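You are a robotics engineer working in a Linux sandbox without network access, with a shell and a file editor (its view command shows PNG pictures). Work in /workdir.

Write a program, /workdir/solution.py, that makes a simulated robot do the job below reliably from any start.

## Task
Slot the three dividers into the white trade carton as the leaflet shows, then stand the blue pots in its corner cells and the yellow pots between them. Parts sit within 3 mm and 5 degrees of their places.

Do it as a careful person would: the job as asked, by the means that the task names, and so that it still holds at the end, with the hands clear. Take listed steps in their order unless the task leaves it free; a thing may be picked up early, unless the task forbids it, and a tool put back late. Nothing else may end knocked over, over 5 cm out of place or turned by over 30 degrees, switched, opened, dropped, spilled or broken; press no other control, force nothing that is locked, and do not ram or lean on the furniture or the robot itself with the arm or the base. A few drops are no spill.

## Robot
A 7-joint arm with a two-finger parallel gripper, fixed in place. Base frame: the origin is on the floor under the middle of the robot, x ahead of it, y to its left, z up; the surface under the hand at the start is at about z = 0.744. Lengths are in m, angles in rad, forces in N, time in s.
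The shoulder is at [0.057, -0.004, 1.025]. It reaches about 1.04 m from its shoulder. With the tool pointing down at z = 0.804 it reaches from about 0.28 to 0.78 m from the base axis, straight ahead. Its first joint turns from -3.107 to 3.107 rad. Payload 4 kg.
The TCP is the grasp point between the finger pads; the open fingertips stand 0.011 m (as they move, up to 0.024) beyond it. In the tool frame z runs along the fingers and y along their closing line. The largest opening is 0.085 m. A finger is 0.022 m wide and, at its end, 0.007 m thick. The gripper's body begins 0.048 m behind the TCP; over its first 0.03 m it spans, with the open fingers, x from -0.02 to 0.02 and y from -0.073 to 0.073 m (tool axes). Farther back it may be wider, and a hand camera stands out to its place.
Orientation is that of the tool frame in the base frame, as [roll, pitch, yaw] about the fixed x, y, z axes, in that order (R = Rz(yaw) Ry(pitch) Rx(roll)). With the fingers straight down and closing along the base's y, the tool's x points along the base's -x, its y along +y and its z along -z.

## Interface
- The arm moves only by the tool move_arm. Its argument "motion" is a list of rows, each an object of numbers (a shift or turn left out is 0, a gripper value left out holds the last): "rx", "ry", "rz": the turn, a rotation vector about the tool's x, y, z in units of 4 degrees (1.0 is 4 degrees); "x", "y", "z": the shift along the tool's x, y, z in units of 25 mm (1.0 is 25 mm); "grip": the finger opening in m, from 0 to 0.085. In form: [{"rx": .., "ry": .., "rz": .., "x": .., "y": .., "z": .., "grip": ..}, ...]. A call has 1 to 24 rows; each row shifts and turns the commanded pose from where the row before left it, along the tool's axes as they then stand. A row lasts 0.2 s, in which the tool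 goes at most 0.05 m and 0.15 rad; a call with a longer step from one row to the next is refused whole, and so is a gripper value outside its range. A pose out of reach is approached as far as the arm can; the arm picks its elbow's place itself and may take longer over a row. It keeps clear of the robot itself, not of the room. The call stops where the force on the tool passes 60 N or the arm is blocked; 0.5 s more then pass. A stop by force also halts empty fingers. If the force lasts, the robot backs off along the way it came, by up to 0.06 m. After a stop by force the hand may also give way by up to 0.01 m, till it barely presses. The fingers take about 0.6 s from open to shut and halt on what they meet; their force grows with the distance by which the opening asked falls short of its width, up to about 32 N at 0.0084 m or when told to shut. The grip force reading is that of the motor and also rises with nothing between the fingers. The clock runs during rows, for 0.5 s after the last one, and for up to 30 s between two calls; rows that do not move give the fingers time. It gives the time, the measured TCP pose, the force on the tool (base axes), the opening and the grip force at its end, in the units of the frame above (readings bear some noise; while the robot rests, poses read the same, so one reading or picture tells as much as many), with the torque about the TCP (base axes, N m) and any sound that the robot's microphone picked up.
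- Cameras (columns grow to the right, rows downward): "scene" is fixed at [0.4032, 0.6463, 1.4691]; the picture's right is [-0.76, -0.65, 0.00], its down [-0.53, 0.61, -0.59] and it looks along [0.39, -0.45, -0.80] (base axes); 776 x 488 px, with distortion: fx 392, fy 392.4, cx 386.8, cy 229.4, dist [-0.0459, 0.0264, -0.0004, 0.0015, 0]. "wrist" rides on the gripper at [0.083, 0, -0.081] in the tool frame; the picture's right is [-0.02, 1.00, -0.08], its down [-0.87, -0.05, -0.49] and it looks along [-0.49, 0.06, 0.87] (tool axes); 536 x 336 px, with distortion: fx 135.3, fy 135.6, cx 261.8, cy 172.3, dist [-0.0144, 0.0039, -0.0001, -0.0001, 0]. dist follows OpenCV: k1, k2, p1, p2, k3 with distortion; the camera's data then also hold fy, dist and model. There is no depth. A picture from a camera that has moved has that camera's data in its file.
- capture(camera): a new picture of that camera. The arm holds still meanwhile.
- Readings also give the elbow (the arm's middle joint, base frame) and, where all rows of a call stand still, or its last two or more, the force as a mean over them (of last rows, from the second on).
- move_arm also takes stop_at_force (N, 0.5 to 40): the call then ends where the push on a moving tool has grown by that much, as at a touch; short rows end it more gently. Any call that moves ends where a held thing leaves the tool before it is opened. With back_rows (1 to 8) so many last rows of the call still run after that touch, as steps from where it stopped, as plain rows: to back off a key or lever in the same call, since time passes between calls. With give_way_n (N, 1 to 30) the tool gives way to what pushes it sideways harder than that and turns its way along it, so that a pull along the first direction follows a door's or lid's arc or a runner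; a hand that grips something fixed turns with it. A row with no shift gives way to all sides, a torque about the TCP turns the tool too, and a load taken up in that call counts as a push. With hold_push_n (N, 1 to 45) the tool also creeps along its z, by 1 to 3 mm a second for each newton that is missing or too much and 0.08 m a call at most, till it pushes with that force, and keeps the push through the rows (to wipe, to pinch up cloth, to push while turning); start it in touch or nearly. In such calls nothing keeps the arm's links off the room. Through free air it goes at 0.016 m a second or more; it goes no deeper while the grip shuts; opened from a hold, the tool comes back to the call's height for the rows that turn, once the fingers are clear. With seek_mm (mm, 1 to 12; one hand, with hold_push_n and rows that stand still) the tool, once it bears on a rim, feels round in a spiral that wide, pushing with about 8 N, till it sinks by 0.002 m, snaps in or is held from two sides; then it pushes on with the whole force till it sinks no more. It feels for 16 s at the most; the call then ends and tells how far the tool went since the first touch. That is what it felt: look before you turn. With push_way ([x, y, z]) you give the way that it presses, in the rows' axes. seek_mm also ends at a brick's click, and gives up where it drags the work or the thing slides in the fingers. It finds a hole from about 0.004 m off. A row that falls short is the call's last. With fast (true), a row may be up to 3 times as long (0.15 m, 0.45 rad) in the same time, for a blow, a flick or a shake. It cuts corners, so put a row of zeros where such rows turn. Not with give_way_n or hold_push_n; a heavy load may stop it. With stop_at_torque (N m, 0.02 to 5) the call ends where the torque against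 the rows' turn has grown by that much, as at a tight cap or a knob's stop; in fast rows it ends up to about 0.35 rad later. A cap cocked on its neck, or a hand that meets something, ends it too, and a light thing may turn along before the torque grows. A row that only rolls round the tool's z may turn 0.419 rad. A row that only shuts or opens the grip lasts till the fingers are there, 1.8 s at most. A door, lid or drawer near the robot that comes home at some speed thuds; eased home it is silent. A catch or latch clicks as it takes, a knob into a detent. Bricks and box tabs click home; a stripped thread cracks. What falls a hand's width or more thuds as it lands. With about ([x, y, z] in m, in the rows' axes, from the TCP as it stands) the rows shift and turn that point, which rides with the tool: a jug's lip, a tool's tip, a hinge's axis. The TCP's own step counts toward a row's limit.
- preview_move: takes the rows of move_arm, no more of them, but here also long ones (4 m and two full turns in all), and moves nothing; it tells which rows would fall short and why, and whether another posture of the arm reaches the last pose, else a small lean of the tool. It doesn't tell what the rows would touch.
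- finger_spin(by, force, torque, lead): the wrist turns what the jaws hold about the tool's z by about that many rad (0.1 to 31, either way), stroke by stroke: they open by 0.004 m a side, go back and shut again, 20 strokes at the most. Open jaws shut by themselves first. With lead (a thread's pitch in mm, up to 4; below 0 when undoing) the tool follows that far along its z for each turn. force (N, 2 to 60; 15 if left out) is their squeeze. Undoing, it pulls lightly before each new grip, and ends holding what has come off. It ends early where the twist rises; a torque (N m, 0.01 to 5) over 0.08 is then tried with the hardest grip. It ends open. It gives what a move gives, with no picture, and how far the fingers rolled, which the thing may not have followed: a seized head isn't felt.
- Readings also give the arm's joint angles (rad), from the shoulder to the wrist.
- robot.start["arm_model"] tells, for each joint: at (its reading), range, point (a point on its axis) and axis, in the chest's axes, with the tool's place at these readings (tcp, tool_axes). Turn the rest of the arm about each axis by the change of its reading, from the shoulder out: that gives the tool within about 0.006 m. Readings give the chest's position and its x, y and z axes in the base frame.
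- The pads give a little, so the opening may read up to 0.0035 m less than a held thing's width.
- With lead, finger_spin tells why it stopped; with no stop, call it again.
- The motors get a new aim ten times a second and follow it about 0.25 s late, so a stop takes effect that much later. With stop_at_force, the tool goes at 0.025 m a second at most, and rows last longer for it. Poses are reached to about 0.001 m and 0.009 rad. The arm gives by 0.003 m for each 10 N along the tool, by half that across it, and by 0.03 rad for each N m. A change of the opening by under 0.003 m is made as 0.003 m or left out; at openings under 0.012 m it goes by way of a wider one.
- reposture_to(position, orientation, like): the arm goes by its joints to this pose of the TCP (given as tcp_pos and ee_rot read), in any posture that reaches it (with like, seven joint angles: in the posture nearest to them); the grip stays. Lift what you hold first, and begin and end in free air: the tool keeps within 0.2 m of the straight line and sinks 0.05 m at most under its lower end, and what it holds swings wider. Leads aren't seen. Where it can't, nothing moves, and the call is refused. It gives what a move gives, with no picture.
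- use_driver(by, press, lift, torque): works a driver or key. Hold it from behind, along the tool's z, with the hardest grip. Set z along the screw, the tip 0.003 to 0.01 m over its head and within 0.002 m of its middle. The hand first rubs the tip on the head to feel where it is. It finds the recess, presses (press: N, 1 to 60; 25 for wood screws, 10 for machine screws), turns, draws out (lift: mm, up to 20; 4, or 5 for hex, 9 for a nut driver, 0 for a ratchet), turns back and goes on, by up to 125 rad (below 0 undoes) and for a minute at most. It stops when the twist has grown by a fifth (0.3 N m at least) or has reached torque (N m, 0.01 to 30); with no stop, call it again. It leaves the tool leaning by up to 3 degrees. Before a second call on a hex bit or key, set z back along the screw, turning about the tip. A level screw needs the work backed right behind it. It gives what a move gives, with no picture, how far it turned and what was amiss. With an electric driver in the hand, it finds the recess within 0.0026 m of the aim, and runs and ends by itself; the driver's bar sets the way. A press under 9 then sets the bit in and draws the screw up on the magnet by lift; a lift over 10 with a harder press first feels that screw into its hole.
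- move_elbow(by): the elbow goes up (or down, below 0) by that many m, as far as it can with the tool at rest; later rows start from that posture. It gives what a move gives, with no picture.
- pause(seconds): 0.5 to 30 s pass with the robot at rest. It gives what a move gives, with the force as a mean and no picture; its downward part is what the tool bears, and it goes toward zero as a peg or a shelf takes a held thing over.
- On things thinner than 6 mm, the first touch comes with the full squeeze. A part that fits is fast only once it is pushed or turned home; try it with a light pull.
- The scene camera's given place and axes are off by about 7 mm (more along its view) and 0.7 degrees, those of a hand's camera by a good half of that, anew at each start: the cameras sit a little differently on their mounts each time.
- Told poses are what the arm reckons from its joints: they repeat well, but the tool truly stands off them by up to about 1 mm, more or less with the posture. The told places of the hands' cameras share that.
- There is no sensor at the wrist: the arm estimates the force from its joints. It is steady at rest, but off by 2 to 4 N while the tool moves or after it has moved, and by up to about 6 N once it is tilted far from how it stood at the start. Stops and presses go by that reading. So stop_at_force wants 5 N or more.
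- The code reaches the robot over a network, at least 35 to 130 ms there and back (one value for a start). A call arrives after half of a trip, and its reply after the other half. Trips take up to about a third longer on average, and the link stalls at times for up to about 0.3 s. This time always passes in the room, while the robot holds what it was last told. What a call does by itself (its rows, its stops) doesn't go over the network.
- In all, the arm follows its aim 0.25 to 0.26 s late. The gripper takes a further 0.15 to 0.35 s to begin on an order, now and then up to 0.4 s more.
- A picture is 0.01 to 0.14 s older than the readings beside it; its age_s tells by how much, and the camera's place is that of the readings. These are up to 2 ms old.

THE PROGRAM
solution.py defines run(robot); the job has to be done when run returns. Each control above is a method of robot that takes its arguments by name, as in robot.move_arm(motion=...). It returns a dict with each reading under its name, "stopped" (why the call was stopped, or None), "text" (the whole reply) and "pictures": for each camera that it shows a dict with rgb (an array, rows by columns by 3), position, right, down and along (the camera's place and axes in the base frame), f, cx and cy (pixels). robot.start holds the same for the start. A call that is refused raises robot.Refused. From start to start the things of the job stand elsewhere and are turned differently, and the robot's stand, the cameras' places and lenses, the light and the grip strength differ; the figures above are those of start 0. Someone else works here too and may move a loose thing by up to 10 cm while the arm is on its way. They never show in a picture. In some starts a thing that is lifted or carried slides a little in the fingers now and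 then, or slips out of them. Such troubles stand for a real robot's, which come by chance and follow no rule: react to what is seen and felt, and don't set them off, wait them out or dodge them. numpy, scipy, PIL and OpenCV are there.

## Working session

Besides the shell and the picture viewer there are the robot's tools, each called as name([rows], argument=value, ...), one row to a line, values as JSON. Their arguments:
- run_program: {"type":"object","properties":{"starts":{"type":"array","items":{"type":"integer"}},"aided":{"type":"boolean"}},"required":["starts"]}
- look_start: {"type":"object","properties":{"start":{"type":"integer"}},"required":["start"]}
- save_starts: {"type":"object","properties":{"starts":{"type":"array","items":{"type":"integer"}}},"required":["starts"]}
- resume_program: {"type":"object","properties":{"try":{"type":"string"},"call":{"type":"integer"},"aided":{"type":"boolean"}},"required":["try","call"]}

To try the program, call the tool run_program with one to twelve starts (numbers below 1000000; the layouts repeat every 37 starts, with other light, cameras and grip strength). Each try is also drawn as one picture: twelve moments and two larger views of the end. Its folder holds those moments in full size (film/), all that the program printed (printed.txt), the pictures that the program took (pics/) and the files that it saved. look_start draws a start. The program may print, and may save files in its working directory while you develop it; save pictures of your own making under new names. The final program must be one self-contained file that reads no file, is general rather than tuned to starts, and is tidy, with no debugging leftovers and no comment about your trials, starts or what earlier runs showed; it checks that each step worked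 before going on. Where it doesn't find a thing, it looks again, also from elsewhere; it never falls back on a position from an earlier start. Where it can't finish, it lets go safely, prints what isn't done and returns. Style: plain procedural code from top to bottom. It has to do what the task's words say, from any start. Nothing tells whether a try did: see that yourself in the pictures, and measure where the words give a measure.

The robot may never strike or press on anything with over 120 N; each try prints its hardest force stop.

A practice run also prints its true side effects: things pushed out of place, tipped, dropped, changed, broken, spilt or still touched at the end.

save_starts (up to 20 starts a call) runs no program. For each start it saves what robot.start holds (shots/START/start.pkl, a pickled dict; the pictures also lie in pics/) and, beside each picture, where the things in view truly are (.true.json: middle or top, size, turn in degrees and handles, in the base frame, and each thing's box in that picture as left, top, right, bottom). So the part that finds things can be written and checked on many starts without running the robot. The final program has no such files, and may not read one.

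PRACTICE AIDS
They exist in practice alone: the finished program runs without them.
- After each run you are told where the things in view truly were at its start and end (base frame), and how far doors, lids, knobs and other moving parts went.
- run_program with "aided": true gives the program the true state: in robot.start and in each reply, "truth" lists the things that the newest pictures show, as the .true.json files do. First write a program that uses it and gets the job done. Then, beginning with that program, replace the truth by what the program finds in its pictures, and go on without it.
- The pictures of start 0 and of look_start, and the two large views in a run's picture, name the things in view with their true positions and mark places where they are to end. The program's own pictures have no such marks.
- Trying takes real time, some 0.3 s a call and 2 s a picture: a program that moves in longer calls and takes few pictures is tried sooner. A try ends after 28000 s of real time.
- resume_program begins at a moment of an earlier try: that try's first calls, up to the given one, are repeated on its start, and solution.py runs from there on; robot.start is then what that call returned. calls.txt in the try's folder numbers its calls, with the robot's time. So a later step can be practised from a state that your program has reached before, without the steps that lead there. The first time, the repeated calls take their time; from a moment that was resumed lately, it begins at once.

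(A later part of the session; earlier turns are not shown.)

```bash
cd /workdir && sed -n 200,760p solution.py
```

```text
    """The outline of a pot's lid, or of the whole pot, depends on the eye's place, given in the pot's frame."""
    rows, radius = [], BODY_RADIUS if whole else POT_RADIUS
    for angle in np.linspace(0, 2 * np.pi, 48, endpoint=False):
        out, along = np.array([np.cos(angle), np.sin(angle), 0]), (-np.sin(angle), np.cos(angle), 0)
        for height, face in ((POT_HEIGHT, UP), (LABEL_FOOT, out), (0, -UP))[:3 if whole else 1]:
            rows.append([*(out * radius + UP * height), *along, *face, *out, 2 * radius, 0.02, 0])
    graze = np.arccos(min(1.0, radius / max(np.hypot(eye[0], eye[1]), 1e-6)))
    drops = np.arange(0.002, 0.072 if whole else 0.018, 0.003)
    for side, drop in itertools.product((-1, 1) if graze > 0.5 else (), drops):
        angle = np.arctan2(eye[1], eye[0]) + side * graze
        out, near, far = (np.array([np.cos(angle + side * d), np.sin(angle + side * d), 0]) for d in (0, -0.78, 0.78))
        rows.append([*(out * radius + UP * (POT_HEIGHT - drop)), *UP, *near, *far, radius, radius, 0])
    corners = [radius * np.array([np.cos(a), np.sin(a), 0]) for a in np.radians([15, 35, 55, 75])]
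    return {"boxes": np.array([[-c * 0.99, c * 0.99 + UP * POT_HEIGHT] for c in corners]), "edges": np.array(rows)}


@functools.lru_cache
def gripper_shape(opening):
    """The boxes cover the linkage generously; the edges are those of the two pads."""
    tip, inner = fingertip(opening), opening / 2 - 0.0005
    finger = [[(-0.013, inner, tip - 0.04), (0.013, inner + 0.0095, tip + 0.002)],
              [(-0.016, inner + 0.004, tip - 0.055), (0.016, inner + 0.018, tip - 0.014)],
              [(-0.022, min(inner, 0.006), -0.09), (0.022, inner + 0.018, tip - 0.038)],
              [(-0.017, inner, -0.09), (0.017, inner + 0.036, tip - 0.036)],
              [(-0.017, inner, -0.09), (0.017, 0.075, tip - 0.055)]]
    boxes = [np.sort(np.array(box) * [1, side, 1], axis=0) for box in finger for side in (-1, 1)]
    edges = []
    for side in (-1, 1):
        corners = [(-0.011, side * opening / 2, tip - 0.03), (0.011, side * (opening / 2 + 0.0063), tip)]
        pad = box_edges(*np.sort(corners, axis=0), step=0.0015)
        ahead, outer, at_tip = pad[:, 0] > 0, abs(pad[:, 1]) > opening / 2 + 0.006, pad[:, 8] > 0
        edges.append(pad[at_tip | (pad[:, 5] > 0) & np.where(ahead, outer & (pad[:, 2] > tip - 0.007), ~outer)])
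    return {"boxes": np.array(boxes), "edges": np.vstack(edges)}


SHAPES = {"carton": carton_shape(), "block": block_shape(), **{index: divider_shape(index) for index in DIVIDERS}}


def shape_of(name, eye=UP):
    return SHAPES[name] if name in SHAPES else pot_shape(eye, whole=name == WHOLE_POT)


def gap(boxes, points):
    """The least distance of the points from the boxes; below 0 where one lies inside."""
    return np.maximum(boxes[:, 0] - points[:, None], points[:, None] - boxes[:, 1]).max(2).min()


def hidden(boxes, eye, points):
    """Tells for each point whether a box lies between it and the eye."""
    low, high, covered = boxes[:, 0] + 0.00002 - eye, boxes[:, 1] - 0.00002 - eye, []
    for ray in np.array_split(points - eye, 1 + len(points) // 5000):
        ray = np.where(abs(ray) < 1e-9, 1e-9, ray)[:, None, :]
        first, second = low / ray, high / ray
        enter, leave = np.minimum(first, second).max(2), np.maximum(first, second).min(2)
        covered.append(((enter < leave) & (enter < 0.998) & (leave > 0)).any(1))
    return np.concatenate(covered)


# ---------------------------------------------------------------- pictures

def make_view(picture, opening):
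    axes = Rotation.from_matrix(np.array([picture["right"], picture["down"], picture["along"]]).T)
    return {"image": np.asarray(picture["rgb"], np.float32),
            "camera": frame(picture["position"], axes.as_rotvec()),
            "focal": np.array([picture["f"], picture.get("fy", picture["f"])]),
            "centre": np.array([picture["cx"], picture["cy"]]),
            "dist": np.array(picture.get("dist", np.zeros(5)), float),
            "opening": opening}


def project(view, points):
    """Pixels of points given in the camera's frame; what lies far outside its cone goes off the picture."""
    depth = np.maximum(points[..., 2], 1e-6)
    x, y = points[..., 0] / depth, points[..., 1] / depth
    r2 = x * x + y * y
    outside = r2 > 1.5 * np.sum((view["centre"] / view["focal"]) ** 2)
    r2 = np.where(outside, 0, r2)
    k1, k2, p1, p2, k3 = view["dist"]
    gain = 1 + r2 * (k1 + r2 * (k2 + r2 * k3))
    bent = np.stack([x * gain + 2 * p1 * x * y + p2 * (r2 + 2 * x * x),
                     y * gain + 2 * p2 * x * y + p1 * (r2 + 2 * y * y)], -1)
    return np.where(outside[..., None], -1000.0, bent * view["focal"] + view["centre"])


def within(view, pixels, margin):
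    rows, columns = view["image"].shape[:2]
    return ((pixels >= margin) & (pixels <= np.array([columns, rows]) - 1 - margin)).all(-1)


def colours(view, pixels):
    return cv2.remap(view["image"], pixels.astype(np.float32), None, cv2.INTER_CUBIC, borderMode=cv2.BORDER_REPLICATE)


def visible_edges(view, parts, name):
    """Points, tangents and outward image normals of the edges of one part that the view shows clearly.

    parts maps the name of everything in the view to its pose in the camera's frame.
    """
    backs = {other: np.linalg.inv(pose) for other, pose in parts.items()}
    shapes = {other: gripper_shape(view["opening"]) if other == "gripper" else shape_of(other, backs[other][:3, 3])
              for other in parts}
    edges, pose = shapes[name]["edges"], parts[name]
    sight = backs[name][:3, 3] - edges[:, :3]
    facing = np.stack([np.sum(sight * edges[:, 6:9], 1) > 0, np.sum(sight * edges[:, 9:12], 1) > 0], 1)
    edges, facing = edges[facing.any(1)], facing[facing.any(1)]
    points = apply(pose, edges[:, :3])
    pixels = project(view, points)
    tangent = project(view, apply(pose, edges[:, :3] + 0.001 * edges[:, 3:6])) - pixels
    density = np.linalg.norm(tangent, axis=1)
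    normal = tangent[:, ::-1] * [-1, 1] / (density[:, None] + 1e-9)
    far_sides = (edges[:, :3] - edges[:, 9:12] * edges[:, 12, None], edges[:, :3] - edges[:, 6:9] * edges[:, 13, None])
    widths = np.stack([np.sum((project(view, apply(pose, far)) - pixels) * normal, 1) for far in far_sides], 1)
    normal *= -np.sign(np.where(facing[:, 0], widths[:, 0], widths[:, 1]))[:, None]
    crease = facing.all(1)
    keep = within(view, pixels, 4) & (density > 0.15) & (~crease | (abs(widths).min(1) > 2.5))
    for other in parts if name != "gripper" else ():
        keep &= ~hidden(shapes[other]["boxes"], backs[other][:3, 3], apply(backs[other], points))
        for side in (-3, 3) if other != name else ():
            beside = points + np.c_[normal * side / view["focal"] * points[:, 2:], np.zeros(len(points))]
            keep &= ~hidden(shapes[other]["boxes"], backs[other][:3, 3], apply(backs[other], beside * 0.95))
    polarity = np.where(crease, 0, -1) if name in DIVIDERS and "block" not in parts else edges[:, 14]
    return {"points": edges[keep, :3], "pixels": pixels[keep], "normal": normal[keep], "crease": crease[keep],
            "weight": np.minimum(density[keep], 1.0), "polarity": polarity[keep]}


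def match_edges(view, model, reach):
    """Looks along each normal for the picture's edge; gives its offset in pixels, strength and rise in brightness."""
    offsets = np.arange(-reach - 2, reach + 2.01, 0.5)
    line = model["pixels"][:, None] + offsets[:, None] * model["normal"][:, None]
    tangent = (model["normal"][:, ::-1] * [-1, 1])[:, None]
    profile = sum(colours(view, line + side * tangent) for side in (-1, 0, 1)) / 3
    change = gaussian_filter1d(profile @ MIX.T, 1.2, axis=1, order=1, mode="nearest") * 2
    slope = np.linalg.norm(change, axis=2)
    before, middle, after = slope[:, 3:-5], slope[:, 4:-4], slope[:, 5:-3]
    peaks = np.where((middle >= before) & (middle > after), middle, 0)
    wrong_way = model["polarity"][:, None] * (profile[:, 6:-2, 2] - profile[:, 2:-6, 2]) > 0
    best = np.argmax(peaks * np.where(wrong_way, 0.1, 1) * np.exp(-(offsets[4:-4] / reach) ** 2), axis=1)
    before, middle, after, strength, rise = (table[np.arange(len(best)), best]
                                             for table in (before, middle, after, peaks, change[:, 4:-4, 0]))
    fraction = np.clip(0.5 * (after - before) / np.maximum(2 * middle - before - after, 1e-6), -0.5, 0.5)
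    return offsets[4:-4][best] + 0.5 * fraction, strength, np.tanh(rise / 40)


def fit(views, unknowns, layout, names, reaches=(5, 3, 2, 2)):
    """Adjusts unknowns (name: first guess and its spread) until the named parts' edges lie on the pictures' edges.

    layout(values, k) gives the poses of all parts in the frame of view k's camera.
    "glare" is how many pixels a bright face spills over its edge.
    Returns the values and, for each named part, the share of its edges that were found and how many edge points showed.
    """
    unknowns = {"glare": (0.0, 0.1), **unknowns}
    keys = list(unknowns)
    guess = np.concatenate([np.atleast_1d(unknowns[key][0]) for key in keys]).astype(float)
    spread = np.concatenate([np.ones(np.size(unknowns[key][0])) * unknowns[key][1] for key in keys])
    cuts = np.cumsum([np.size(unknowns[key][0]) for key in keys])[:-1]

    def unpack(x):
        return dict(zip(keys, np.split(guess + x * spread, cuts)))

    def misfit(x, matches):
        values = unpack(x)
        parts = [layout(values, k) for k in range(len(views))]
        errors = []
        for k, name, model in matches:
            miss = project(views[k], apply(parts[k][name], model["points"])) - model["found"]
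            errors.append(np.sum(miss * model["normal"], 1) - values["glare"] * model["rise"])
        return np.concatenate(errors)

    x = np.zeros(len(guess))
    for reach in reaches:
        matches = []
        for k, view in enumerate(views):
            parts = layout(unpack(x), k)
            for name in (name for name in names if name in parts):
                model = visible_edges(view, parts, name)
                if len(model["points"]):
                    offset, model["strength"], model["rise"] = match_edges(view, model, reach)
                    model["found"] = model["pixels"] + offset[:, None] * model["normal"]
                    matches.append((k, name, model))
        if not matches:
            return unpack(x), dict.fromkeys(names, 0.0), dict.fromkeys(names, 0.0)
        trust = np.concatenate([m["weight"] * np.where(m["crease"], 0.4, 1) * np.clip(m["strength"] / 15, 0, 1) ** 2
                                for _, _, m in matches]) * TRUST
        error = misfit(x, matches)
        slopes = np.stack([(misfit(x + 0.01 * axis, matches) - error) / 0.01 for axis in np.eye(len(x))], 1)
        step = np.zeros(len(x))
        for width in (1.0, 0.6, 0.4, 0.25, 0.25):
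            weight = trust / (1 + ((error + slopes @ step) / (width * reach)) ** 2) ** 1.5
            normal = slopes.T @ (slopes * weight[:, None]) + np.eye(len(x))
            step = np.linalg.solve(normal, -slopes.T @ (weight * error) - x)
        x += step
    tally = {name: [(0.0, 0.0)] for name in names}
    for match in matches:
        _, name, model = match
        model["error"] = misfit(x, [match])
        agrees = (abs(model["error"]) < 0.8) & (model["strength"] > 5)
        tally[name].append((model["weight"] @ agrees, model["weight"].sum()))
    shares, counts = {}, {}
    for name in names:
        found, total = np.array(tally[name]).T
        counts[name] = total.sum()
        shares[name] = min(found.sum() / (total.sum() + 5), np.min((found + 3) / (total + 3)) + 0.2)
    return unpack(x), shares, counts


# ---------------------------------------------------------------- finding things

def refine(job, views, poses, spreads, reaches=(6, 4, 3, 2, 2)):
    """Fits the parts named in spreads, which tells how far each may shift and turn in its own axes.

    What is held has its pose in the tool's frame, all else in the base frame.
    Until the job is gauged, the camera's mount and the kit's scale are fitted too.
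    """
    def state(values):
        gauge = values.get("gauge", np.zeros(7))
        moved = {name: pose @ frame(values[name][:3], values[name][3:]) if name in spreads else pose
                 for name, pose in poses.items()}
        mount = frame(gauge[:3]) @ job.mount @ frame(turn=gauge[3:6])
        return SimpleNamespace(poses=moved, mount=mount, scale=job.scale + gauge[6])

    def layout(values, k):
        now, jitter = state(values), values["view", k]
        from_tool = np.linalg.inv(now.mount)
        from_base = from_tool @ np.linalg.inv(views[k]["tool"] @ frame(jitter[:3], jitter[3:]))
        parts = {name: (from_tool if name == job.held else from_base) @ scaled(pose, now.scale)
                 for name, pose in now.poses.items()}
        return {"gripper": from_tool, **parts}

    unknowns = {name: (np.zeros(6), np.array(spread)) for name, spread in spreads.items()}
    unknowns.update({("view", k): (np.zeros(6), ARM_JITTER) for k in range(len(views))})
    names = list(spreads)
    if not job.gauged:
        unknowns["gauge"] = (np.zeros(7), np.array([0.004, 0.004, 0.004, 0.007, 0.007, 0.007, 0.03]))
        names.append("gripper")
    values, shares, counts = fit(views, unknowns, layout, names, reaches)
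    return SimpleNamespace(shares=shares, counts=counts, **vars(state(values)))


def merit(result, name):
    """The share of a part's edges that a fit found, counted for less where little of the part shows."""
    return result.shares[name] * result.counts[name] / (result.counts[name] + 200)


def settle(job, views, poses, spreads):
    """The best of three fits, which look for the edges near by, farther off and far off."""
    results = [refine(job, views, poses, spreads, reaches) for reaches in ((2, 2, 2), (6, 4, 3, 2), (14, 10, 6, 3, 2))]
    return max(results, key=lambda result: sum(result.shares.values()))


def sample(job, view, points):
    """Colours at a grid of points in the base frame, and whether the view shows them past the gripper."""
    camera = view["tool"] @ job.mount
    pixels = project(view, apply(np.linalg.inv(camera), points))
    from_tool = apply(np.linalg.inv(view["tool"]), points.reshape(-1, 3))
    covered = hidden(gripper_shape(view["opening"])["boxes"], job.mount[:3, 3], from_tool)
    return colours(view, pixels), within(view, pixels, 3) & ~covered.reshape(points.shape[:2])


def edge_maps(job, views, grid):
    """For each of 18 directions, how clearly (0 to 100) the views show an edge across it near each grid point."""
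    total, count = np.zeros((18, *grid.shape[:2]), np.float32), np.zeros(grid.shape[:2], np.float32)
    for view in views:
        image, shown = sample(job, view, grid)
        image = cv2.GaussianBlur((image @ MIX.T).astype(np.float32), (0, 0), 0.8)
        first, second = np.gradient(image, axis=(0, 1))
        plus, cross = np.sum(first ** 2 - second ** 2, 2), np.sum(2 * first * second, 2)
< truncated lines 267-277 >
...quare round a place, made on demand for each height, less the edges of earlier views."""
    ticks = np.arange(-int(radius / MAP_STEP) - MAP_BORDER, int(radius / MAP_STEP) + MAP_BORDER + 1) * MAP_STEP
    x, y = np.meshgrid(around[0] + ticks, around[1] + ticks, indexing="ij")

    @functools.cache
    def layer(height):
        grid = np.dstack([x, y, np.full_like(x, job.table + height)])
        return np.maximum(edge_maps(job, views, grid) - edge_maps(job, earlier, grid) // 3 * 2, 0)

    inner = np.s_[MAP_BORDER:-MAP_BORDER, MAP_BORDER:-MAP_BORDER]
    return SimpleNamespace(x=x[inner], y=y[inner], layer=layer)


def search(job, maps, edges, stances, count, layer_step=0.0005):
    """Scores and poses of the best matches of a part's edges with the maps; a stance is a pose over the table."""
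    size = len(maps.x)
    best, chosen = np.zeros((size, size), np.float32), np.zeros((size, size), int)
    for number, stance in enumerate(stances):
        points, tangents = apply(scaled(stance, job.scale), edges[:, :3]), edges[:, 3:6] @ stance[:3, :3].T
        cells = np.rint(points / [MAP_STEP, MAP_STEP, layer_step]).astype(int) + [MAP_BORDER, MAP_BORDER, 0]
        directions = np.rint(np.arctan2(tangents[:, 0], -tangents[:, 1]) * 18 / np.pi).astype(int) % 18
        score = np.zeros_like(best)
        for (i, j, k), direction in zip(cells, directions):
            score += maps.layer(k * layer_step)[direction, i:i + size, j:j + size]
        chosen[score > best] = number
        best = np.maximum(best, score)
    found = []
    for _ in range(count):
        i, j = np.unravel_index(best.argmax(), best.shape)
        found.append((best[i, j] / len(edges), standing(maps.x[i, j], maps.y[i, j], job.table) @ stances[chosen[i, j]]))
        cv2.circle(best, (int(j), int(i)), 15, 0, -1)
    return found


def turns(degrees, stances=(np.eye(4),)):
    return [standing(0, 0, 0, yaw) @ stance for stance in stances for yaw in np.radians(np.arange(0, degrees, 4))]


def top_edges(shape, every):
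    return shape["edges"][shape["edges"][:, 8] > 0][::every]


def tints(job, views, pose, points):
    """The colours, scaled to a mean of 1, that the views show at points of a part."""
    samples = [sample(job, view, apply(scaled(pose, job.scale), points)[None]) for view in views]
    seen = np.vstack([np.ones(3)] + [colour[shown] for colour, shown in samples])
    return seen / np.maximum(seen.mean(1, keepdims=True), 1)


def find_carton(job, views, around, radius):
    """The carton's pose, or None."""
    rim = box_edges(CARTON * [-0.49, -0.49, 0], CARTON * [0.49, 0.49, 1], step=0.008)
    best, best_share = None, 0.55
    for _, pose in search(job, scan(job, views, around, radius), rim[rim[:, 8] > 0], turns(180), 5):
        if job.carton is not None and pose[:3, 0] @ job.carton[:3, 0] < 0:
            pose = pose @ standing(0, 0, 0, np.pi)
        spread = [0.005, 0.005, 0.0005 if job.gauged else 0.01, 0, 0, 0.05]
        result = refine(job, views, packed(job, pose), {"carton": spread})
        if result.shares["carton"] > best_share and abs(result.scale - 1) < 0.12:
            best, best_share = result.poses["carton"], result.shares["carton"]
    return best


def find_block(job, views, around, radius):
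    """The pose of the wooden block that holds the dividers, or None."""
    tops = [top_edges(SHAPES[1], 6) + np.r_[0, GROOVE_PITCH * k, GROOVE_FLOOR, np.zeros(12)] for k in (-1, 0, 1)]
    face = top_edges(SHAPES["block"], 3)
    outline = np.vstack([face[face[:, 14] == 0], face[face[:, 14] > 0][::2]] + ([] if job.inside else tops))
    best, best_share = None, 0.66
    for _, pose in search(job, scan(job, views, around, radius), outline, turns(180), 8):
        red, _, blue = np.median(tints(job, views, pose, outline[:, :3] * [0.7, 0.7, 1]), 0)
        if red - blue > 0.12:
            spread = [0.005, 0.005, 0.0005, 0, 0, 0.05]
            result = refine(job, views, stocked(job, views, pose), {"block": spread}, (4, 3, 2, 2))
            if result.shares["block"] > best_share:
                best, best_share = result.poses["block"], result.shares["block"]
    return best


def stocked(job, views, block):
    """The poses of the block and of the dividers that belong in its grooves. The long groove is told by its ends."""
    def roughness(pose):
        x, y = np.meshgrid(np.r_[-73:-62:2, 63:74:2] * 0.001, GROOVE_PITCH + np.arange(-6, 7) * 0.001)
        points = apply(scaled(pose, job.scale), np.dstack([x, y, np.full_like(x, BLOCK[2])]))
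        patches = [sample(job, view, points) for view in views]
        steps = [abs(np.diff(colour.mean(2), axis=0))[shown[1:] & shown[:-1]] for colour, shown in patches]
        return np.mean(np.concatenate([[0], *steps]))

    block = max(block, block @ standing(0, 0, 0, np.pi), key=roughness)
    return {"block": block, **{index: block @ frame(np.array([0, GROOVE_PITCH * (1 - index), GROOVE_FLOOR]) * job.scale)
                               for index in DIVIDERS if index not in job.inside}}


def find_stray(job, views, index):
    """The pose of a divider that has left the fingers: where it last stood, or where new edges of its shape show."""
    outline = SHAPES[index]["edges"]
    outline = outline[(outline[:, 1] > 0) & (outline[:, 4] == 0)][::2]
    maps, guesses = scan(job, views, job.astray[index], 0.15, job.stock_views), []
    for lean, floor in itertools.product(np.radians(range(0, 121, 15)), (0, BLOCK[2], CARTON[2])):
        lift = floor + CARD / 2 + DIVIDER_HEIGHT / 2 * abs(np.cos(lean))
        stances = [leaned(frame(UP * lift, (0, pitch, 0)), lean) @ frame(-UP * DIVIDER_HEIGHT / 2)
                   for pitch in (0, -0.12, 0.12)]
        guesses += search(job, maps, outline, turns(360, stances), 2, 0.004)
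    results = []
    for _, guess in [(0, job.stock[index])] + sorted(guesses, key=lambda guess: -guess[0])[:16]:
        result = refine(job, views, {**scenery(job), index: guess}, {index: TUMBLE}, (4, 3, 3, 2, 2))
        earlier = refine(job, job.stock_views, result.poses, {index: [0] * 6}, (2,)).shares[index] if results else 0.3
        results.append((merit(result, index) - 0.45 * earlier, result.poses[index]))
    return max(results, key=lambda result: result[0])[1]


def overhang(job, view):
    """How much farther than expected the held divider's end stands out, by where its brown gives way to white."""
    shifts = np.arange(-0.016, 0.016, 0.00025)
    corners = [[(-LENGTHS[job.held] / 2 - shift, 0, height) for shift in shifts] for height in (0, DIVIDER_HEIGHT)]
    colour, _ = sample(job, view, apply(view["tool"] @ scaled(job.in_hand, job.scale), corners))
    brown = np.min((colour[..., 0] - colour[..., 2]) / np.maximum(colour.mean(2), 1), axis=0)
    return shifts[np.argmin(gaussian_filter1d(brown, 4, order=1, mode="nearest"))]


def lid_colour(job, views, pose):
    red, green, blue = np.median(tints(job, views, pose, LID), 0)
    return "blue" if blue - red > 0.25 else "yellow" if min(red, green) - blue > 0.2 else None


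def find_pots(job, views, around, radius, floor=TRAY_FLOOR):
    """Colour and pose of each pot that stands upright at that height and has not been packed."""
    filled, pots = [(job.carton @ job.inside[cell])[:3, 3] for cell in POT_COLOURS if cell in job.inside], []
    for _, guess in search(job, scan(job, views, around, radius), pot_shape(UP)["edges"][::2], [frame(UP * floor)], 20):
        colour = lid_colour(job, views, guess)
        if colour and all(np.linalg.norm(guess[:3, 3] - place) > 0.035 for place in filled):
            lid = refine(job, views, {"pot": guess}, {"pot": [0.004, 0.004, 0.001, 0, 0, 0]}, (4, 3, 2))
            pose = lid.poses["pot"]
            # The body tells a pot from the lids that are printed on the leaflet.
            body = refine(job, views, {WHOLE_POT: pose}, {WHOLE_POT: [0] * 6}, (2,))
            if lid.shares["pot"] + body.shares[WHOLE_POT] > 1.22 and abs(pose[2, 3] - guess[2, 3]) < 0.008:
                pots.append((colour, pose))
                job.lids[colour] = np.median(tints(job, views, pose, LID), 0)
    return pots


def find_fallen_pots(job, views, around, radius):
    """Colour and pose of each pot that lies on its side, on the bench or on the carton."""
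    def painted(pose, heights, lid):
        points = [(BODY_RADIUS * np.sin(angle), BODY_RADIUS * np.cos(angle), height)
                  for angle in np.linspace(-0.7, 0.7, 7) for height in heights]
        return np.mean(np.linalg.norm(tints(job, views, pose, points) - lid, axis=1) < 0.4 * np.linalg.norm(lid - 1))

    def likeness(pose, colour):
        """1 where the cap has that lid's tint and the foot is clear."""
        foot = sum(painted(pose, (0.006, 0.014, 0.022, 0.03), lid) for lid in job.lids.values())
        return painted(pose, (0.06, 0.066, 0.072), job.lids[colour]) - 3 * foot

    outline = pot_shape((0, 1, LABEL_FOOT), whole=True)["edges"]
    outline = outline[outline[:, 1] > -0.001][::2]
    others, pots = packed(job, job.carton), []
    for floor, leans, area in ((TRAY_FLOOR, [90], (around, radius)), (DEPTH, [55, 90, 125], (job.carton[:3, 3], 0.08))):
        stances = [leaned(frame(UP * (floor + POT_RADIUS)), lean) @ frame(-POT_MIDDLE) for lean in np.radians(leans)]
        for _, guess in search(job, scan(job, views, *area), outline, turns(180, stances), 30, 0.004):
            for pose, colour in itertools.product((guess, end_for_end(job, guess)), job.lids):
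                if over_carton(job, pose) == (floor > TRAY_FLOOR) and likeness(pose, colour) > 0.2:
                    result = refine(job, views, {**others, WHOLE_POT: pose}, {WHOLE_POT: TUMBLE}, (4, 3, 2, 2))
                    found = result.poses[WHOLE_POT]
                    fits = result.shares[WHOLE_POT] > 0.63 and room_round(job, found, others) > 0
                    if fits and likeness(found, colour) > 0.55:
                        pots.append((colour, found))
    return pots


def find_upturned_pots(job, views, around, radius):
    """The pose of each pot that stands on its lid."""
    others, pots = packed(job, job.carton), []
    maps, spreads = scan(job, views, around, radius), {WHOLE_POT: [0.004, 0.004, 0.002, 0, 0, 0]}
    for _, guess in search(job, maps, pot_shape(UP)["edges"][::2], [frame(UP * TRAY_FLOOR / 2)], 12):
        if lid_colour(job, views, guess) is None and room_round(job, guess, others) > 0.015:
            result = refine(job, views, {**others, WHOLE_POT: end_for_end(job, guess)}, spreads, (4, 3, 2))
            if result.shares[WHOLE_POT] > 0.65:
                pots.append(result.poses[WHOLE_POT])
    return pots


def end_for_end(job, pot):
    return pot @ frame(UP * POT_HEIGHT * job.scale, (0, np.pi, 0))


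def room_round(job, pot, others):
    """How far a pot's axis stays from the other parts."""
    axis = apply(pot, np.outer((0.012, 0.038, 0.063), UP))
    return min(gap(shape_of(name)["boxes"], apply(np.linalg.inv(scaled(pose, job.scale)), axis))
               for name, pose in others.items())


def over_carton(job, pot):
    return (abs(apply(np.linalg.inv(job.carton) @ pot, POT_MIDDLE)[:2]) < CARTON[:2] * job.scale / 2).all()


def packed(job, carton):
    """The poses of the carton, of what is in it and of what the hand holds."""
    poses = {"carton": carton, **{name: carton @ pose for name, pose in job.inside.items()}}
    return poses if job.held is None else {**poses, job.held: job.in_hand}


def scenery(job, without=None):
    """The poses of the block, the carton and their contents."""
    return {name: pose for name, pose in {**job.stock, **packed(job, job.carton)}.items() if name != without}


def seat(job, name):
    """Where a divider (named by its number) or a pot (named by its cell) belongs, in the carton's frame."""
    if name in DIVIDERS:
        u, v, yaw = (0, 0, 0) if name == 0 else (name - 1.5, 0, np.pi / 2)
    else:
        u, v, yaw = *name, 0
    return standing(*np.array([u * CELL, v * CELL, FLOOR]) * job.scale, yaw)


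# ---------------------------------------------------------------- moving

class Setback(Exception):
    """A step did not work out; it may be tried again."""


def hand(yaw, pitch=0.0, roll=0.0):
    """Fingers down; at yaw 0 the camera is on the side of -x."""
    return standing(0, 0, 0, yaw) @ np.diag([-1.0, 1, -1, 1]) @ frame(turn=(roll, pitch, 0))


def tool_pose(reading):
    return frame(reading["tcp_pos"], Rotation.from_euler("xyz", reading["ee_rot"]).as_rotvec())


def bearing(point):
    return heading(point[:2] - SHOULDER[:2])


def lean_and_yaw(pose):
    """Splits a tool's turn into a lean and a yaw; the yaw is counted the way round that the last joint can go."""
    axis = np.cross(-UP, pose[:3, 2])
    lean = axis / np.sinc(np.arctan2(np.linalg.norm(axis), -pose[2, 2]) / np.pi)
    upright, ahead = frame(turn=-lean) @ pose, bearing(pose[:3, 3])
    return lean, ahead + wrap(np.arctan2(-upright[1, 0], -upright[0, 0]) - ahead, np.radians(-345))


def wrist_distance(pose):
    return np.linalg.norm(apply(pose, (0, 0, -HAND_LENGTH)) - SHOULDER)


def strain(pose):
    """0 for a pose within reach and clear of the last joint's stop; about 1 more for each mm or degree beyond."""
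    twist = np.degrees(lean_and_yaw(pose)[1] - bearing(pose[:3, 3]))
    return 1000 * max(0.0, wrist_distance(pose) - ARM_REACH) + max(0.0, twist + 15, -315 - twist)


def clearance(job, tool, opening, poses):
    """How far the hand, with the space between its fingers, stays from the table and from the parts."""
    between = [(-0.011, -opening / 2, -0.05), (0.011, opening / 2, fingertip(opening))]
    boxes = np.vstack([gripper_shape(opening)["boxes"], CAMERA_AND_WRIST, [between]])
    corners = apply(tool, [corner for box in boxes for corner in itertools.product(*box.T)])
    gaps = [corners[:, 2].min() - job.table]
    for name, pose in poses.items():
        shape, pose = shape_of(name), scaled(pose, job.scale)
        gaps.append(gap(boxes, apply(np.linalg.inv(tool) @ pose, shape["edges"][:, :3])))
        gaps.append(gap(shape["boxes"], apply(np.linalg.inv(pose), corners)))
    return min(gaps)


def hardship(job, tool, opening, poses):
    """0 for a pose of the hand that is within reach and well clear of everything; over 10 where it won't do."""
    return 10 * strain(raised(tool, 0.02)) + 2000 * max(0.0, 0.004 - clearance(job, tool, opening, poses))


def reachable(pose):
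    """Leans the tool outward about its TCP as far as is needed to reach the pose."""
    ahead = bearing(pose[:3, 3])
    lean = frame(pose[:3, 3], 0.01 * np.array([np.sin(ahead), -np.cos(ahead), 0])) @ frame(-pose[:3, 3])
    for _ in range(70):
        if wrist_distance(raised(pose, 0.01)) > ARM_REACH:
            pose = lean @ pose
    return pose


def follow(job, path, grip=None, **options):
    """Takes the tool through the poses; tells whether it got to the end."""
    rows = []
    for before, after in zip([tool_pose(job.reading)] + path, path):
```

```bash
cd /workdir && sed -n 760,1140p solution.py
```

```text
    for before, after in zip([tool_pose(job.reading)] + path, path):
        step = np.linalg.inv(before) @ after
        numbers = np.r_[step[:3, 3] / 0.025, Rotation.from_matrix(step[:3, :3]).as_rotvec(degrees=True) / 4]
        rows.append(dict(zip(("x", "y", "z", "rx", "ry", "rz"), numbers.tolist())))
    if grip is not None:
        rows[0]["grip"] = float(grip)
    for first in range(0, len(rows), 24):
        job.reading = job.robot.move_arm(motion=rows[first:first + 24], **options)
        check_hold(job)
        if job.reading["stopped"] or "out of reach" in job.reading["text"]:
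            return False
    return True


def move(job, goal, step=0.04, **options):
    """Goes straight to a pose, in rows no longer than step; tells whether it got there."""
    start = tool_pose(job.reading)
    (lean, yaw), (last_lean, last_yaw) = lean_and_yaw(start), lean_and_yaw(goal)
    shift = goal[:3, 3] - start[:3, 3]
    count = 1 + int(max(np.linalg.norm(shift) / step, (abs(last_yaw - yaw) + np.linalg.norm(last_lean - lean)) / 0.14))
    path = [frame(start[:3, 3] + f * shift, lean + f * (last_lean - lean)) @ hand(yaw + f * (last_yaw - yaw))
            for f in np.arange(1, count + 1) / count]
    return follow(job, path, **options)


def move_freely(job, goal, **options):
    """A move through free air, which has to arrive."""
    for _ in range(3):
        move(job, goal, **options)
        miss = np.linalg.inv(goal) @ tool_pose(job.reading)
        if np.linalg.norm(miss[:3, 3]) < 0.006 and angle_of(miss) < 0.05:
            return
        if job.reading["stopped"] and "left the tool" not in job.reading["stopped"]:
            break
    raise Setback("the arm does not get to its place")


def rise(job):
    here = tool_pose(job.reading)
    if here[2, 3] < job.table + TRAVEL_HEIGHT - 0.01:
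        move_freely(job, reachable(raised(here, job.table + TRAVEL_HEIGHT - here[2, 3])), step=0.02)


def travel(job, goal, grip=None):
    """Goes to a pose; unless it lies right above or below, by way of a height that clears everything on the bench."""
    here = tool_pose(job.reading)
    if np.linalg.norm((goal - here)[:2, 3]) > 0.015 or angle_of(np.linalg.inv(here) @ goal) > 0.3:
        rise(job)
        if goal[2, 3] < job.table + TRAVEL_HEIGHT - 0.01:
            move_freely(job, reachable(raised(goal, job.table + TRAVEL_HEIGHT - goal[2, 3])), grip=grip)
    move_freely(job, reachable(goal), grip=grip)


def take_posture(job):
    """Goes high over the bench and takes a posture in which the last joint has most of a full turn to one side."""
    here = tool_pose(job.reading)
    move(job, reachable(raised(here, max(0.0, job.table + TRAVEL_HEIGHT - here[2, 3]))), step=0.02)
    move(job, frame(HOME) @ hand(lean_and_yaw(here)[1]))
    job.reading = job.robot.reposture_to(position=HOME, orientation=[np.pi, 0, np.pi], like=HOME_JOINTS)
    check_hold(job)


def set_grip(job, opening):
    job.reading = job.robot.move_arm(motion=[{"grip": float(opening)}])


def check_hold(job):
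    if job.held is not None and not job.span[0] < job.reading["grip_width"] < job.span[1]:
        job.astray[job.held] = (job.taken_from[:3, 3] + job.reading["tcp_pos"]) / 2
        job.held = None
        set_grip(job, min(job.reading["grip_width"] + 0.014, WIDE_OPEN))
        raise Setback("the part is not in the fingers")


# ---------------------------------------------------------------- looking

def look(job):
    view = make_view(job.robot.capture(camera="wrist")["pictures"]["wrist"], job.reading["grip_width"])
    view["tool"] = view["camera"] @ np.linalg.inv(job.told_mount)
    return view


def look_at(job, place, twist, distance, pitch=0.0, roll=0.0):
    """A view of a place at the height of the carton's rim; twist is the hand's yaw from the bearing, in degrees."""
    target = frame((place[0], place[1], job.table + CARTON[2])) @ hand(bearing(place) + np.radians(twist), pitch, roll)
    goal = reachable(target @ frame(-job.mount[:3, 3] - distance * np.array([-0.2, 0, 0.98])))
    move_freely(job, goal, grip=WIDE_OPEN if job.held is None else None)
    return look(job)


def look_closely(job, place, sweep=0):
    job.close_views = [look_at(job, place, -30 - 20 * sweep, 0.24, roll=0.15),
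                       look_at(job, place, -120 - 20 * sweep, 0.22)]
    return job.close_views


def look_across(job, place, across):
    """Two low views of a place from opposite sides, along the heading across."""
    views, ahead = [], bearing(place)
    for twist in wrap(across - ahead, np.radians(-195), np.pi) + np.array([0, np.pi]):
        twist = np.clip(wrap(twist, np.radians(-345)), *np.radians([-315, -15]))
        move_freely(job, reachable(frame((*place[:2], job.table + 0.14)) @ hand(ahead + twist)))
        views.append(look(job))
    return views


def survey(job, sweep):
    """Views of the whole bench from high up; each sweep looks from other places."""
    views = []
    here = tool_pose(job.reading)
    move_freely(job, reachable(raised(here, job.table + 0.3 - here[2, 3])))
    for ahead in np.radians([-5, 15, 35]) + (0, 0.15, -0.15)[sweep % 3]:
        spot = SHOULDER[:2] + (0.52, 0.46, 0.56)[sweep % 3] * np.array([np.cos(ahead), np.sin(ahead)])
        goal = frame((*spot, job.table + 0.3)) @ hand(ahead - 0.3, -0.25)
        move_freely(job, goal, grip=WIDE_OPEN if job.held is None else None)
        views.append(look(job))
    return views


def seek(job, what, find, place):
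    """Finds something from two close views of its last known place, or else by a survey of the bench.

    find(views, around, radius) gives its pose, or None.
    """
    rise(job)
    for sweep in range(5):
        if place is not None:
            pose = find(look_closely(job, place, sweep), place, 0.16)
            if pose is not None and np.linalg.norm(pose[:2, 3] - place[:2]) < 0.06:
                return pose
        if place is None or pose is None:
            pose = find(survey(job, sweep), (0.55, 0.15), 0.55)
        place = None if pose is None else pose[:3, 3]
    raise Setback(f"{what} is not to be seen")


def gauge(job):
    """Looks at the carton from all round, for the table's height, the kit's scale and the camera's mount."""
    carton = seek(job, "the carton", functools.partial(find_carton, job), None)
    views = [look_at(job, carton[:3, 3], *stance) for stance in
             ((-190, 0.18), (-145, 0.2, 0.3), (-100, 0.16), (-40, 0.2, 0, -0.35), (-30, 0.2, 0, 0.35), (-20, 0.26))]
    results, spreads = [], {"carton": [0.01, 0.01, 0.01, 0, 0, 0.1]}
    for shift in itertools.product((-0.007, 0.007, 0), repeat=3):
        job.mount = job.told_mount @ frame(shift)
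        results.append(refine(job, views, {"carton": carton}, spreads, (10, 7, 4, 3, 2, 2)))
    result = max(results, key=lambda result: sum(result.shares.values()))
    if result.shares["carton"] < 0.65:
        raise Setback("the views of the carton do not agree")
    job.carton, job.mount, job.scale, job.gauged = result.poses["carton"], result.mount, result.scale, True
    job.table = job.carton[2, 3]


def track_carton(job, views, spreads):
    """Notes where the carton, and what is named in spreads, is now; gives the shares of their edges that show."""
    result = settle(job, views, packed(job, job.carton), {"carton": NUDGE})
    if result.shares["carton"] < 0.6:
        job.carton = seek(job, "the carton", functools.partial(find_carton, job), job.carton[:3, 3])
        raise Setback("the carton does not stay in place")
    if spreads:
        all_spreads = {"carton": [0.001, 0.001, 0, 0, 0, 0.01], **spreads}
        result = settle(job, views, packed(job, result.poses["carton"]), all_spreads)
    job.carton = result.poses["carton"]
    for name in spreads:
        if name == job.held:
            job.in_hand = result.poses[name]
        else:
            job.inside[name] = np.linalg.inv(job.carton) @ result.poses[name]
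    return result.shares


# ---------------------------------------------------------------- taking and placing

def cheapest(choices):
    return min(choices, key=lambda choice: choice[0])


def placing_poses(job, name, in_hand):
    """The tool's poses that bring a held part to its seat, the easiest first. Pots go in with the fingers diagonal."""
    yaws = (0, np.pi) if name in DIVIDERS else np.pi / 4 + np.arange(4) * np.pi / 2
    poses = [job.carton @ seat(job, name) @ standing(0, 0, 0, yaw) @ np.linalg.inv(in_hand) for yaw in yaws]
    now = lean_and_yaw(tool_pose(job.reading))[1]
    return sorted(poses, key=lambda pose: strain(raised(pose, 0.065)) + 0.5 * abs(lean_and_yaw(pose)[1] - now))


def height_over(job, goal):
    return job.reading["tcp_pos"][2] - goal[2, 3]


def take_hold(job, name, pose, grip, width, opening=0.0):
    """Shuts the fingers on a part of that width; grip is the tool's pose in the part's frame."""
    set_grip(job, opening)
    along, _, height = apply(np.linalg.inv(pose), job.reading["tcp_pos"]) - grip[:3, 3]
    job.held, job.in_hand, job.taken_from = name, np.linalg.inv(frame((along, 0, height)) @ grip), pose
    job.span = max(opening + 0.0012, width - 0.006), width + 0.003
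    check_hold(job)


def grasp(job, name, pose, grip, lead_in=()):
    """Brings the open fingers round a part, by way of the poses in lead_in, and shuts them."""
    path = [*lead_in, pose @ grip]
    move(job, backed(path[0], 0.034))
    if not move(job, backed(path[0], 0.004), step=0.004, stop_at_force=7):
        move(job, backed(path[0], 0.04))
        raise Setback("the fingers do not get round the part")
    follow(job, path)
    take_hold(job, name, pose, grip, CARD if name in DIVIDERS else 2 * POT_RADIUS * job.scale)


def release(job, opening):
    job.held = None
    set_grip(job, opening)
    move(job, raised(tool_pose(job.reading), 0.04), step=0.008)


def look_in(job, name):
    """A view of the held part well over its place; a divider is held so that its end shows against the white floor."""
    home = placing_poses(job, name, job.in_hand)[0]
    goal = raised(home, DEPTH * job.scale + 0.05)
    if name in DIVIDERS:
        eye, corner = (goal @ job.mount)[:3, 3], apply(goal @ job.in_hand, (-LENGTHS[name] / 2, 0, 0))
        behind = eye + (corner - eye) * (job.table - eye[2]) / (corner[2] - eye[2])
        goal = frame((apply(home @ job.in_hand, (-LENGTHS[name] / 4, 0, 0)) - behind) * [1, 1, 0]) @ goal
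    travel(job, goal)
    return look(job)


def hover(job, name):
    """Brings the held part just over its place; gives the tool's pose at which it will be home."""
    rim = DEPTH * job.scale
    track_carton(job, [look_in(job, name)], {name: GRIP_PLAY} if name in DIVIDERS else {})
    goal = placing_poses(job, name, job.in_hand)[0]
    move(job, reachable(raised(goal, rim + 0.045)))
    if not move(job, raised(goal, rim + 0.008), step=0.004, stop_at_force=9):
        if height_over(job, goal) < rim + 0.018:
            job.in_hand = job.in_hand @ frame(-UP * (height_over(job, goal) - rim + 0.002))
        raise Setback("the part meets something over the carton")
    track_carton(job, [look(job)], {})
    return placing_poses(job, name, job.in_hand)[0]


def overview(job):
    """A view from right above the carton."""
    rise(job)
    here = tool_pose(job.reading)
    twist = np.degrees(lean_and_yaw(here)[1] - bearing(here[:3, 3]))
    return look_at(job, job.carton[:3, 3], np.clip(twist, -300, -30), 0.19)


def inspect(job, views, name, spread):
    """The pose of a part in the carton relative to its seat, or None where it does not show there."""
    job.inside[name] = seat(job, name)
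    share = track_carton(job, views, {name: spread})[name]
    offset = np.linalg.inv(seat(job, name)) @ job.inside[name]
    return offset if share > 0.45 else None


def put_back(job):
    """Sets what is still held down where it was taken from."""
    if job.held is not None:
        goal = job.taken_from @ np.linalg.inv(job.in_hand)
        travel(job, raised(goal, 0.09))
        move(job, goal, step=0.004, stop_at_force=6)
        release(job, job.reading["grip_width"] + 0.014)


# ---------------------------------------------------------------- dividers

def divider_grip(job, index, pose, yaws=(0, np.pi)):
    """The divider's pose once it is held, and the tool's pose on it: upright, unless only a slant reaches it."""
    choices = []
    for yaw, pitch in itertools.product(yaws, range(-24, 25, 4)):
        upright = raised(standing(*apply(pose, UP * 0.006), heading(pose[:3, 0]) + yaw), -0.006)
        pinched = frame(UP * (DIVIDER_HEIGHT * job.scale - PINCH_DEPTHS[index]))
        grip = backed(pinched @ hand(0, np.radians(pitch)), PINCH)
        later = min(strain(raised(goal, 0.065)) for goal in placing_poses(job, index, np.linalg.inv(grip)))
        for roll in range(-10, 11):
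            held = leaned(upright, np.radians(roll), 0.006)
            twist = lean_and_yaw(held @ grip)[1] - bearing(pose[:3, 3])
            cost = 10 * (strain(held @ raised(grip, 0.05)) + later) + abs(pitch) / 4 + 2 * abs(roll) - 0.1 * twist
            choices.append((cost, held, grip))
    return cheapest(choices)[1:]


def find_stock(job):
    """Finds the block and looks at its dividers from both sides."""
    last_place = job.stock["block"][:3, 3] if job.stock else None
    block = seek(job, "the divider block", functools.partial(find_block, job), last_place)
    views = look_across(job, block[:3, 3], heading(block[:3, 1]))
    result = settle(job, views, stocked(job, views, block), {"block": [0.003, 0.003, 0.0005, 0, 0, 0.03]})
    job.stock, job.stock_views = stocked(job, views, result.poses["block"]), job.close_views + views
    if result.shares["block"] < 0.5:
        raise Setback("the divider block does not stay in place")
    spreads = {index: GROOVE_PLAY for index in DIVIDERS if index in job.stock}
    job.stock = refine(job, views, job.stock, spreads, (4, 3, 2, 2)).poses


def take_divider(job, index):
    find_stock(job)
    held, grip = divider_grip(job, index, job.stock[index])
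    travel(job, backed(held @ grip, 0.05), grip=0.024)
    result = settle(job, [look(job)], job.stock, {"block": NUDGE})
    shift = result.poses["block"] @ np.linalg.inv(job.stock["block"])
    if result.shares["block"] < 0.55 or np.linalg.norm((shift @ held - held)[:3, 3]) > 0.004:
        raise Setback("the divider block does not stay in place")
    grasp(job, index, shift @ held, grip)
    move(job, shift @ held @ raised(grip, 0.05), step=0.008)


def regrip(job):
    """Presses the held divider level on the block, beside the long groove, and takes it anew by its middle."""
    index, old_grip = job.held, np.linalg.inv(job.in_hand)
    lanes = [job.stock["block"] @ standing(0, 0.028 * job.scale, BLOCK[2] * job.scale, yaw) for yaw in (0, np.pi)]
    held, grip = divider_grip(job, index, min(lanes, key=lambda lane: strain(raised(lane @ old_grip, 0.06))), (0,))
    goal = reachable(held @ old_grip)
    travel(job, raised(goal, 0.07))
    move(job, reachable(raised(goal, 0.04)))
    if move(job, raised(goal, -0.023), step=0.0028, stop_at_force=13):
        raise Setback("the block is not under the divider")
    job.held, job.stock[index], job.astray[index] = None, held, held[:3, 3]
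    set_grip(job, 0.012)
    move(job, held @ grip, step=0.004)
    take_hold(job, index, held, grip, CARD)
    move(job, held @ raised(grip, 0.05), step=0.008)
    job.in_hand = job.in_hand @ frame((-overhang(job, look_in(job, index)), 0, 0))


def locate_stray(job, index):
    """Looks again from where the block was seen before the divider got away, then closely at the divider."""
    rise(job)
    views = []
    for earlier in job.stock_views:
        move_freely(job, earlier["tool"], grip=WIDE_OPEN)
        views.append(look(job))
    shift = settle(job, views, scenery(job, index), {"block": NUDGE}).poses["block"] @ np.linalg.inv(job.stock["block"])
    job.stock = {name: shift @ pose for name, pose in job.stock.items()}
    pose = find_stray(job, views, index)
    views += look_across(job, apply(pose, UP * DIVIDER_HEIGHT / 2), heading(pose[:3, 0]) + 1.2)
    guesses = [leaned(pose, flip + lean, DIVIDER_HEIGHT / 2 * job.scale)
               for flip in (0, np.pi) for lean in np.linspace(-0.3, 0.3, 5)]
    results = [refine(job, views, {**scenery(job), index: guess}, {index: TUMBLE}, (4, 3, 2, 2))
               for guess in guesses if guess[2, 2] > -0.7]
    best = max(results, key=lambda result: merit(result, index))
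    if best.shares[index] < 0.5:
        raise Setback("the divider is not to be seen")
    job.stock[index], job.astray[index] = best.poses[index], best.poses[index][:3, 3]


def fork_grip(job, index):
    """How best to straddle a divider's top edge and swing it up: held pose, grip, opening and path; or None."""
    choices, others = [(np.inf, None)], scenery(job, index)
    alongs, height = GRIP_PLACES * LENGTHS[index] * job.scale, DIVIDER_HEIGHT * job.scale
    ways = itertools.product((0, np.pi), range(-60, 61, 15), (0, -16, 16), alongs, (0.022, 0.016, 0.009))
    for yaw, roll, pitch, along, depth in ways:
        pose = job.stock[index] @ standing(0, 0, 0, yaw)
        swing = np.radians(roll) - np.arctan2(pose[2, 1], pose[2, 2])
        if abs(swing) < (0.3 if depth < 0.01 else 1.1 if pose[2, 2] > 0.25 else 0.65):
            held, opening = leaned(pose, swing), max(0.022, 0.015 + depth * abs(np.tan(swing)))
            grip = backed(frame((along, 0, height - depth + 0.006)) @ hand(0, np.radians(pitch)), fingertip(0) - 0.006)
            path = []
            for angle in np.linspace(swing, 0, 13):
                aside = max(0.0, height * abs(np.sin(angle)) - opening / 2 + (0.0 if path else 0.007))
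                path.append(held @ frame((0, aside * np.sign(swing), height * (np.cos(angle) - 1))) @ grip)
            trouble = max(hardship(job, tool, opening, others) for tool in path[::6])
            slant = 10 * swing ** 2 + abs(roll) / 8 + abs(pitch) / 8
            cost = trouble + slant + 8 * abs(along) / alongs[-1] - 600 * depth
            if trouble < 10:
                choices.append((cost, (held, grip, opening, path)))
    return cheapest(choices)[1]


def drag_clear(job, index, middle):
    """Draws a fallen divider away from what it lies against: by its upper edge if it lies aslant, else by its face."""
    pose, others = job.stock[index], scenery(job, index)
    points = np.vstack([apply(scaled(others[name], job.scale), shape_of(name)["edges"][:, :3]) for name in others])
    lower, upper = sorted((pose[:3, 3], 2 * middle - pose[:3, 3]), key=lambda edge: edge[2])
    away = min((middle - points[points[:, 2] > lower[2] + 0.01]) * [1, 1, 0], key=np.linalg.norm)
    aslant = upper[2] - lower[2] > 0.012
    way = standing(0, 0, 0, heading(lower - upper if aslant else away))[:3, 0]
    spot = frame(upper - 0.013 * way if aslant else middle)
    tools = [reachable(backed(spot @ hand(heading(pose[:3, 0]) + yaw), fingertip(0))) for yaw in (0, np.pi)]
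    tool = min(tools, key=strain)
```

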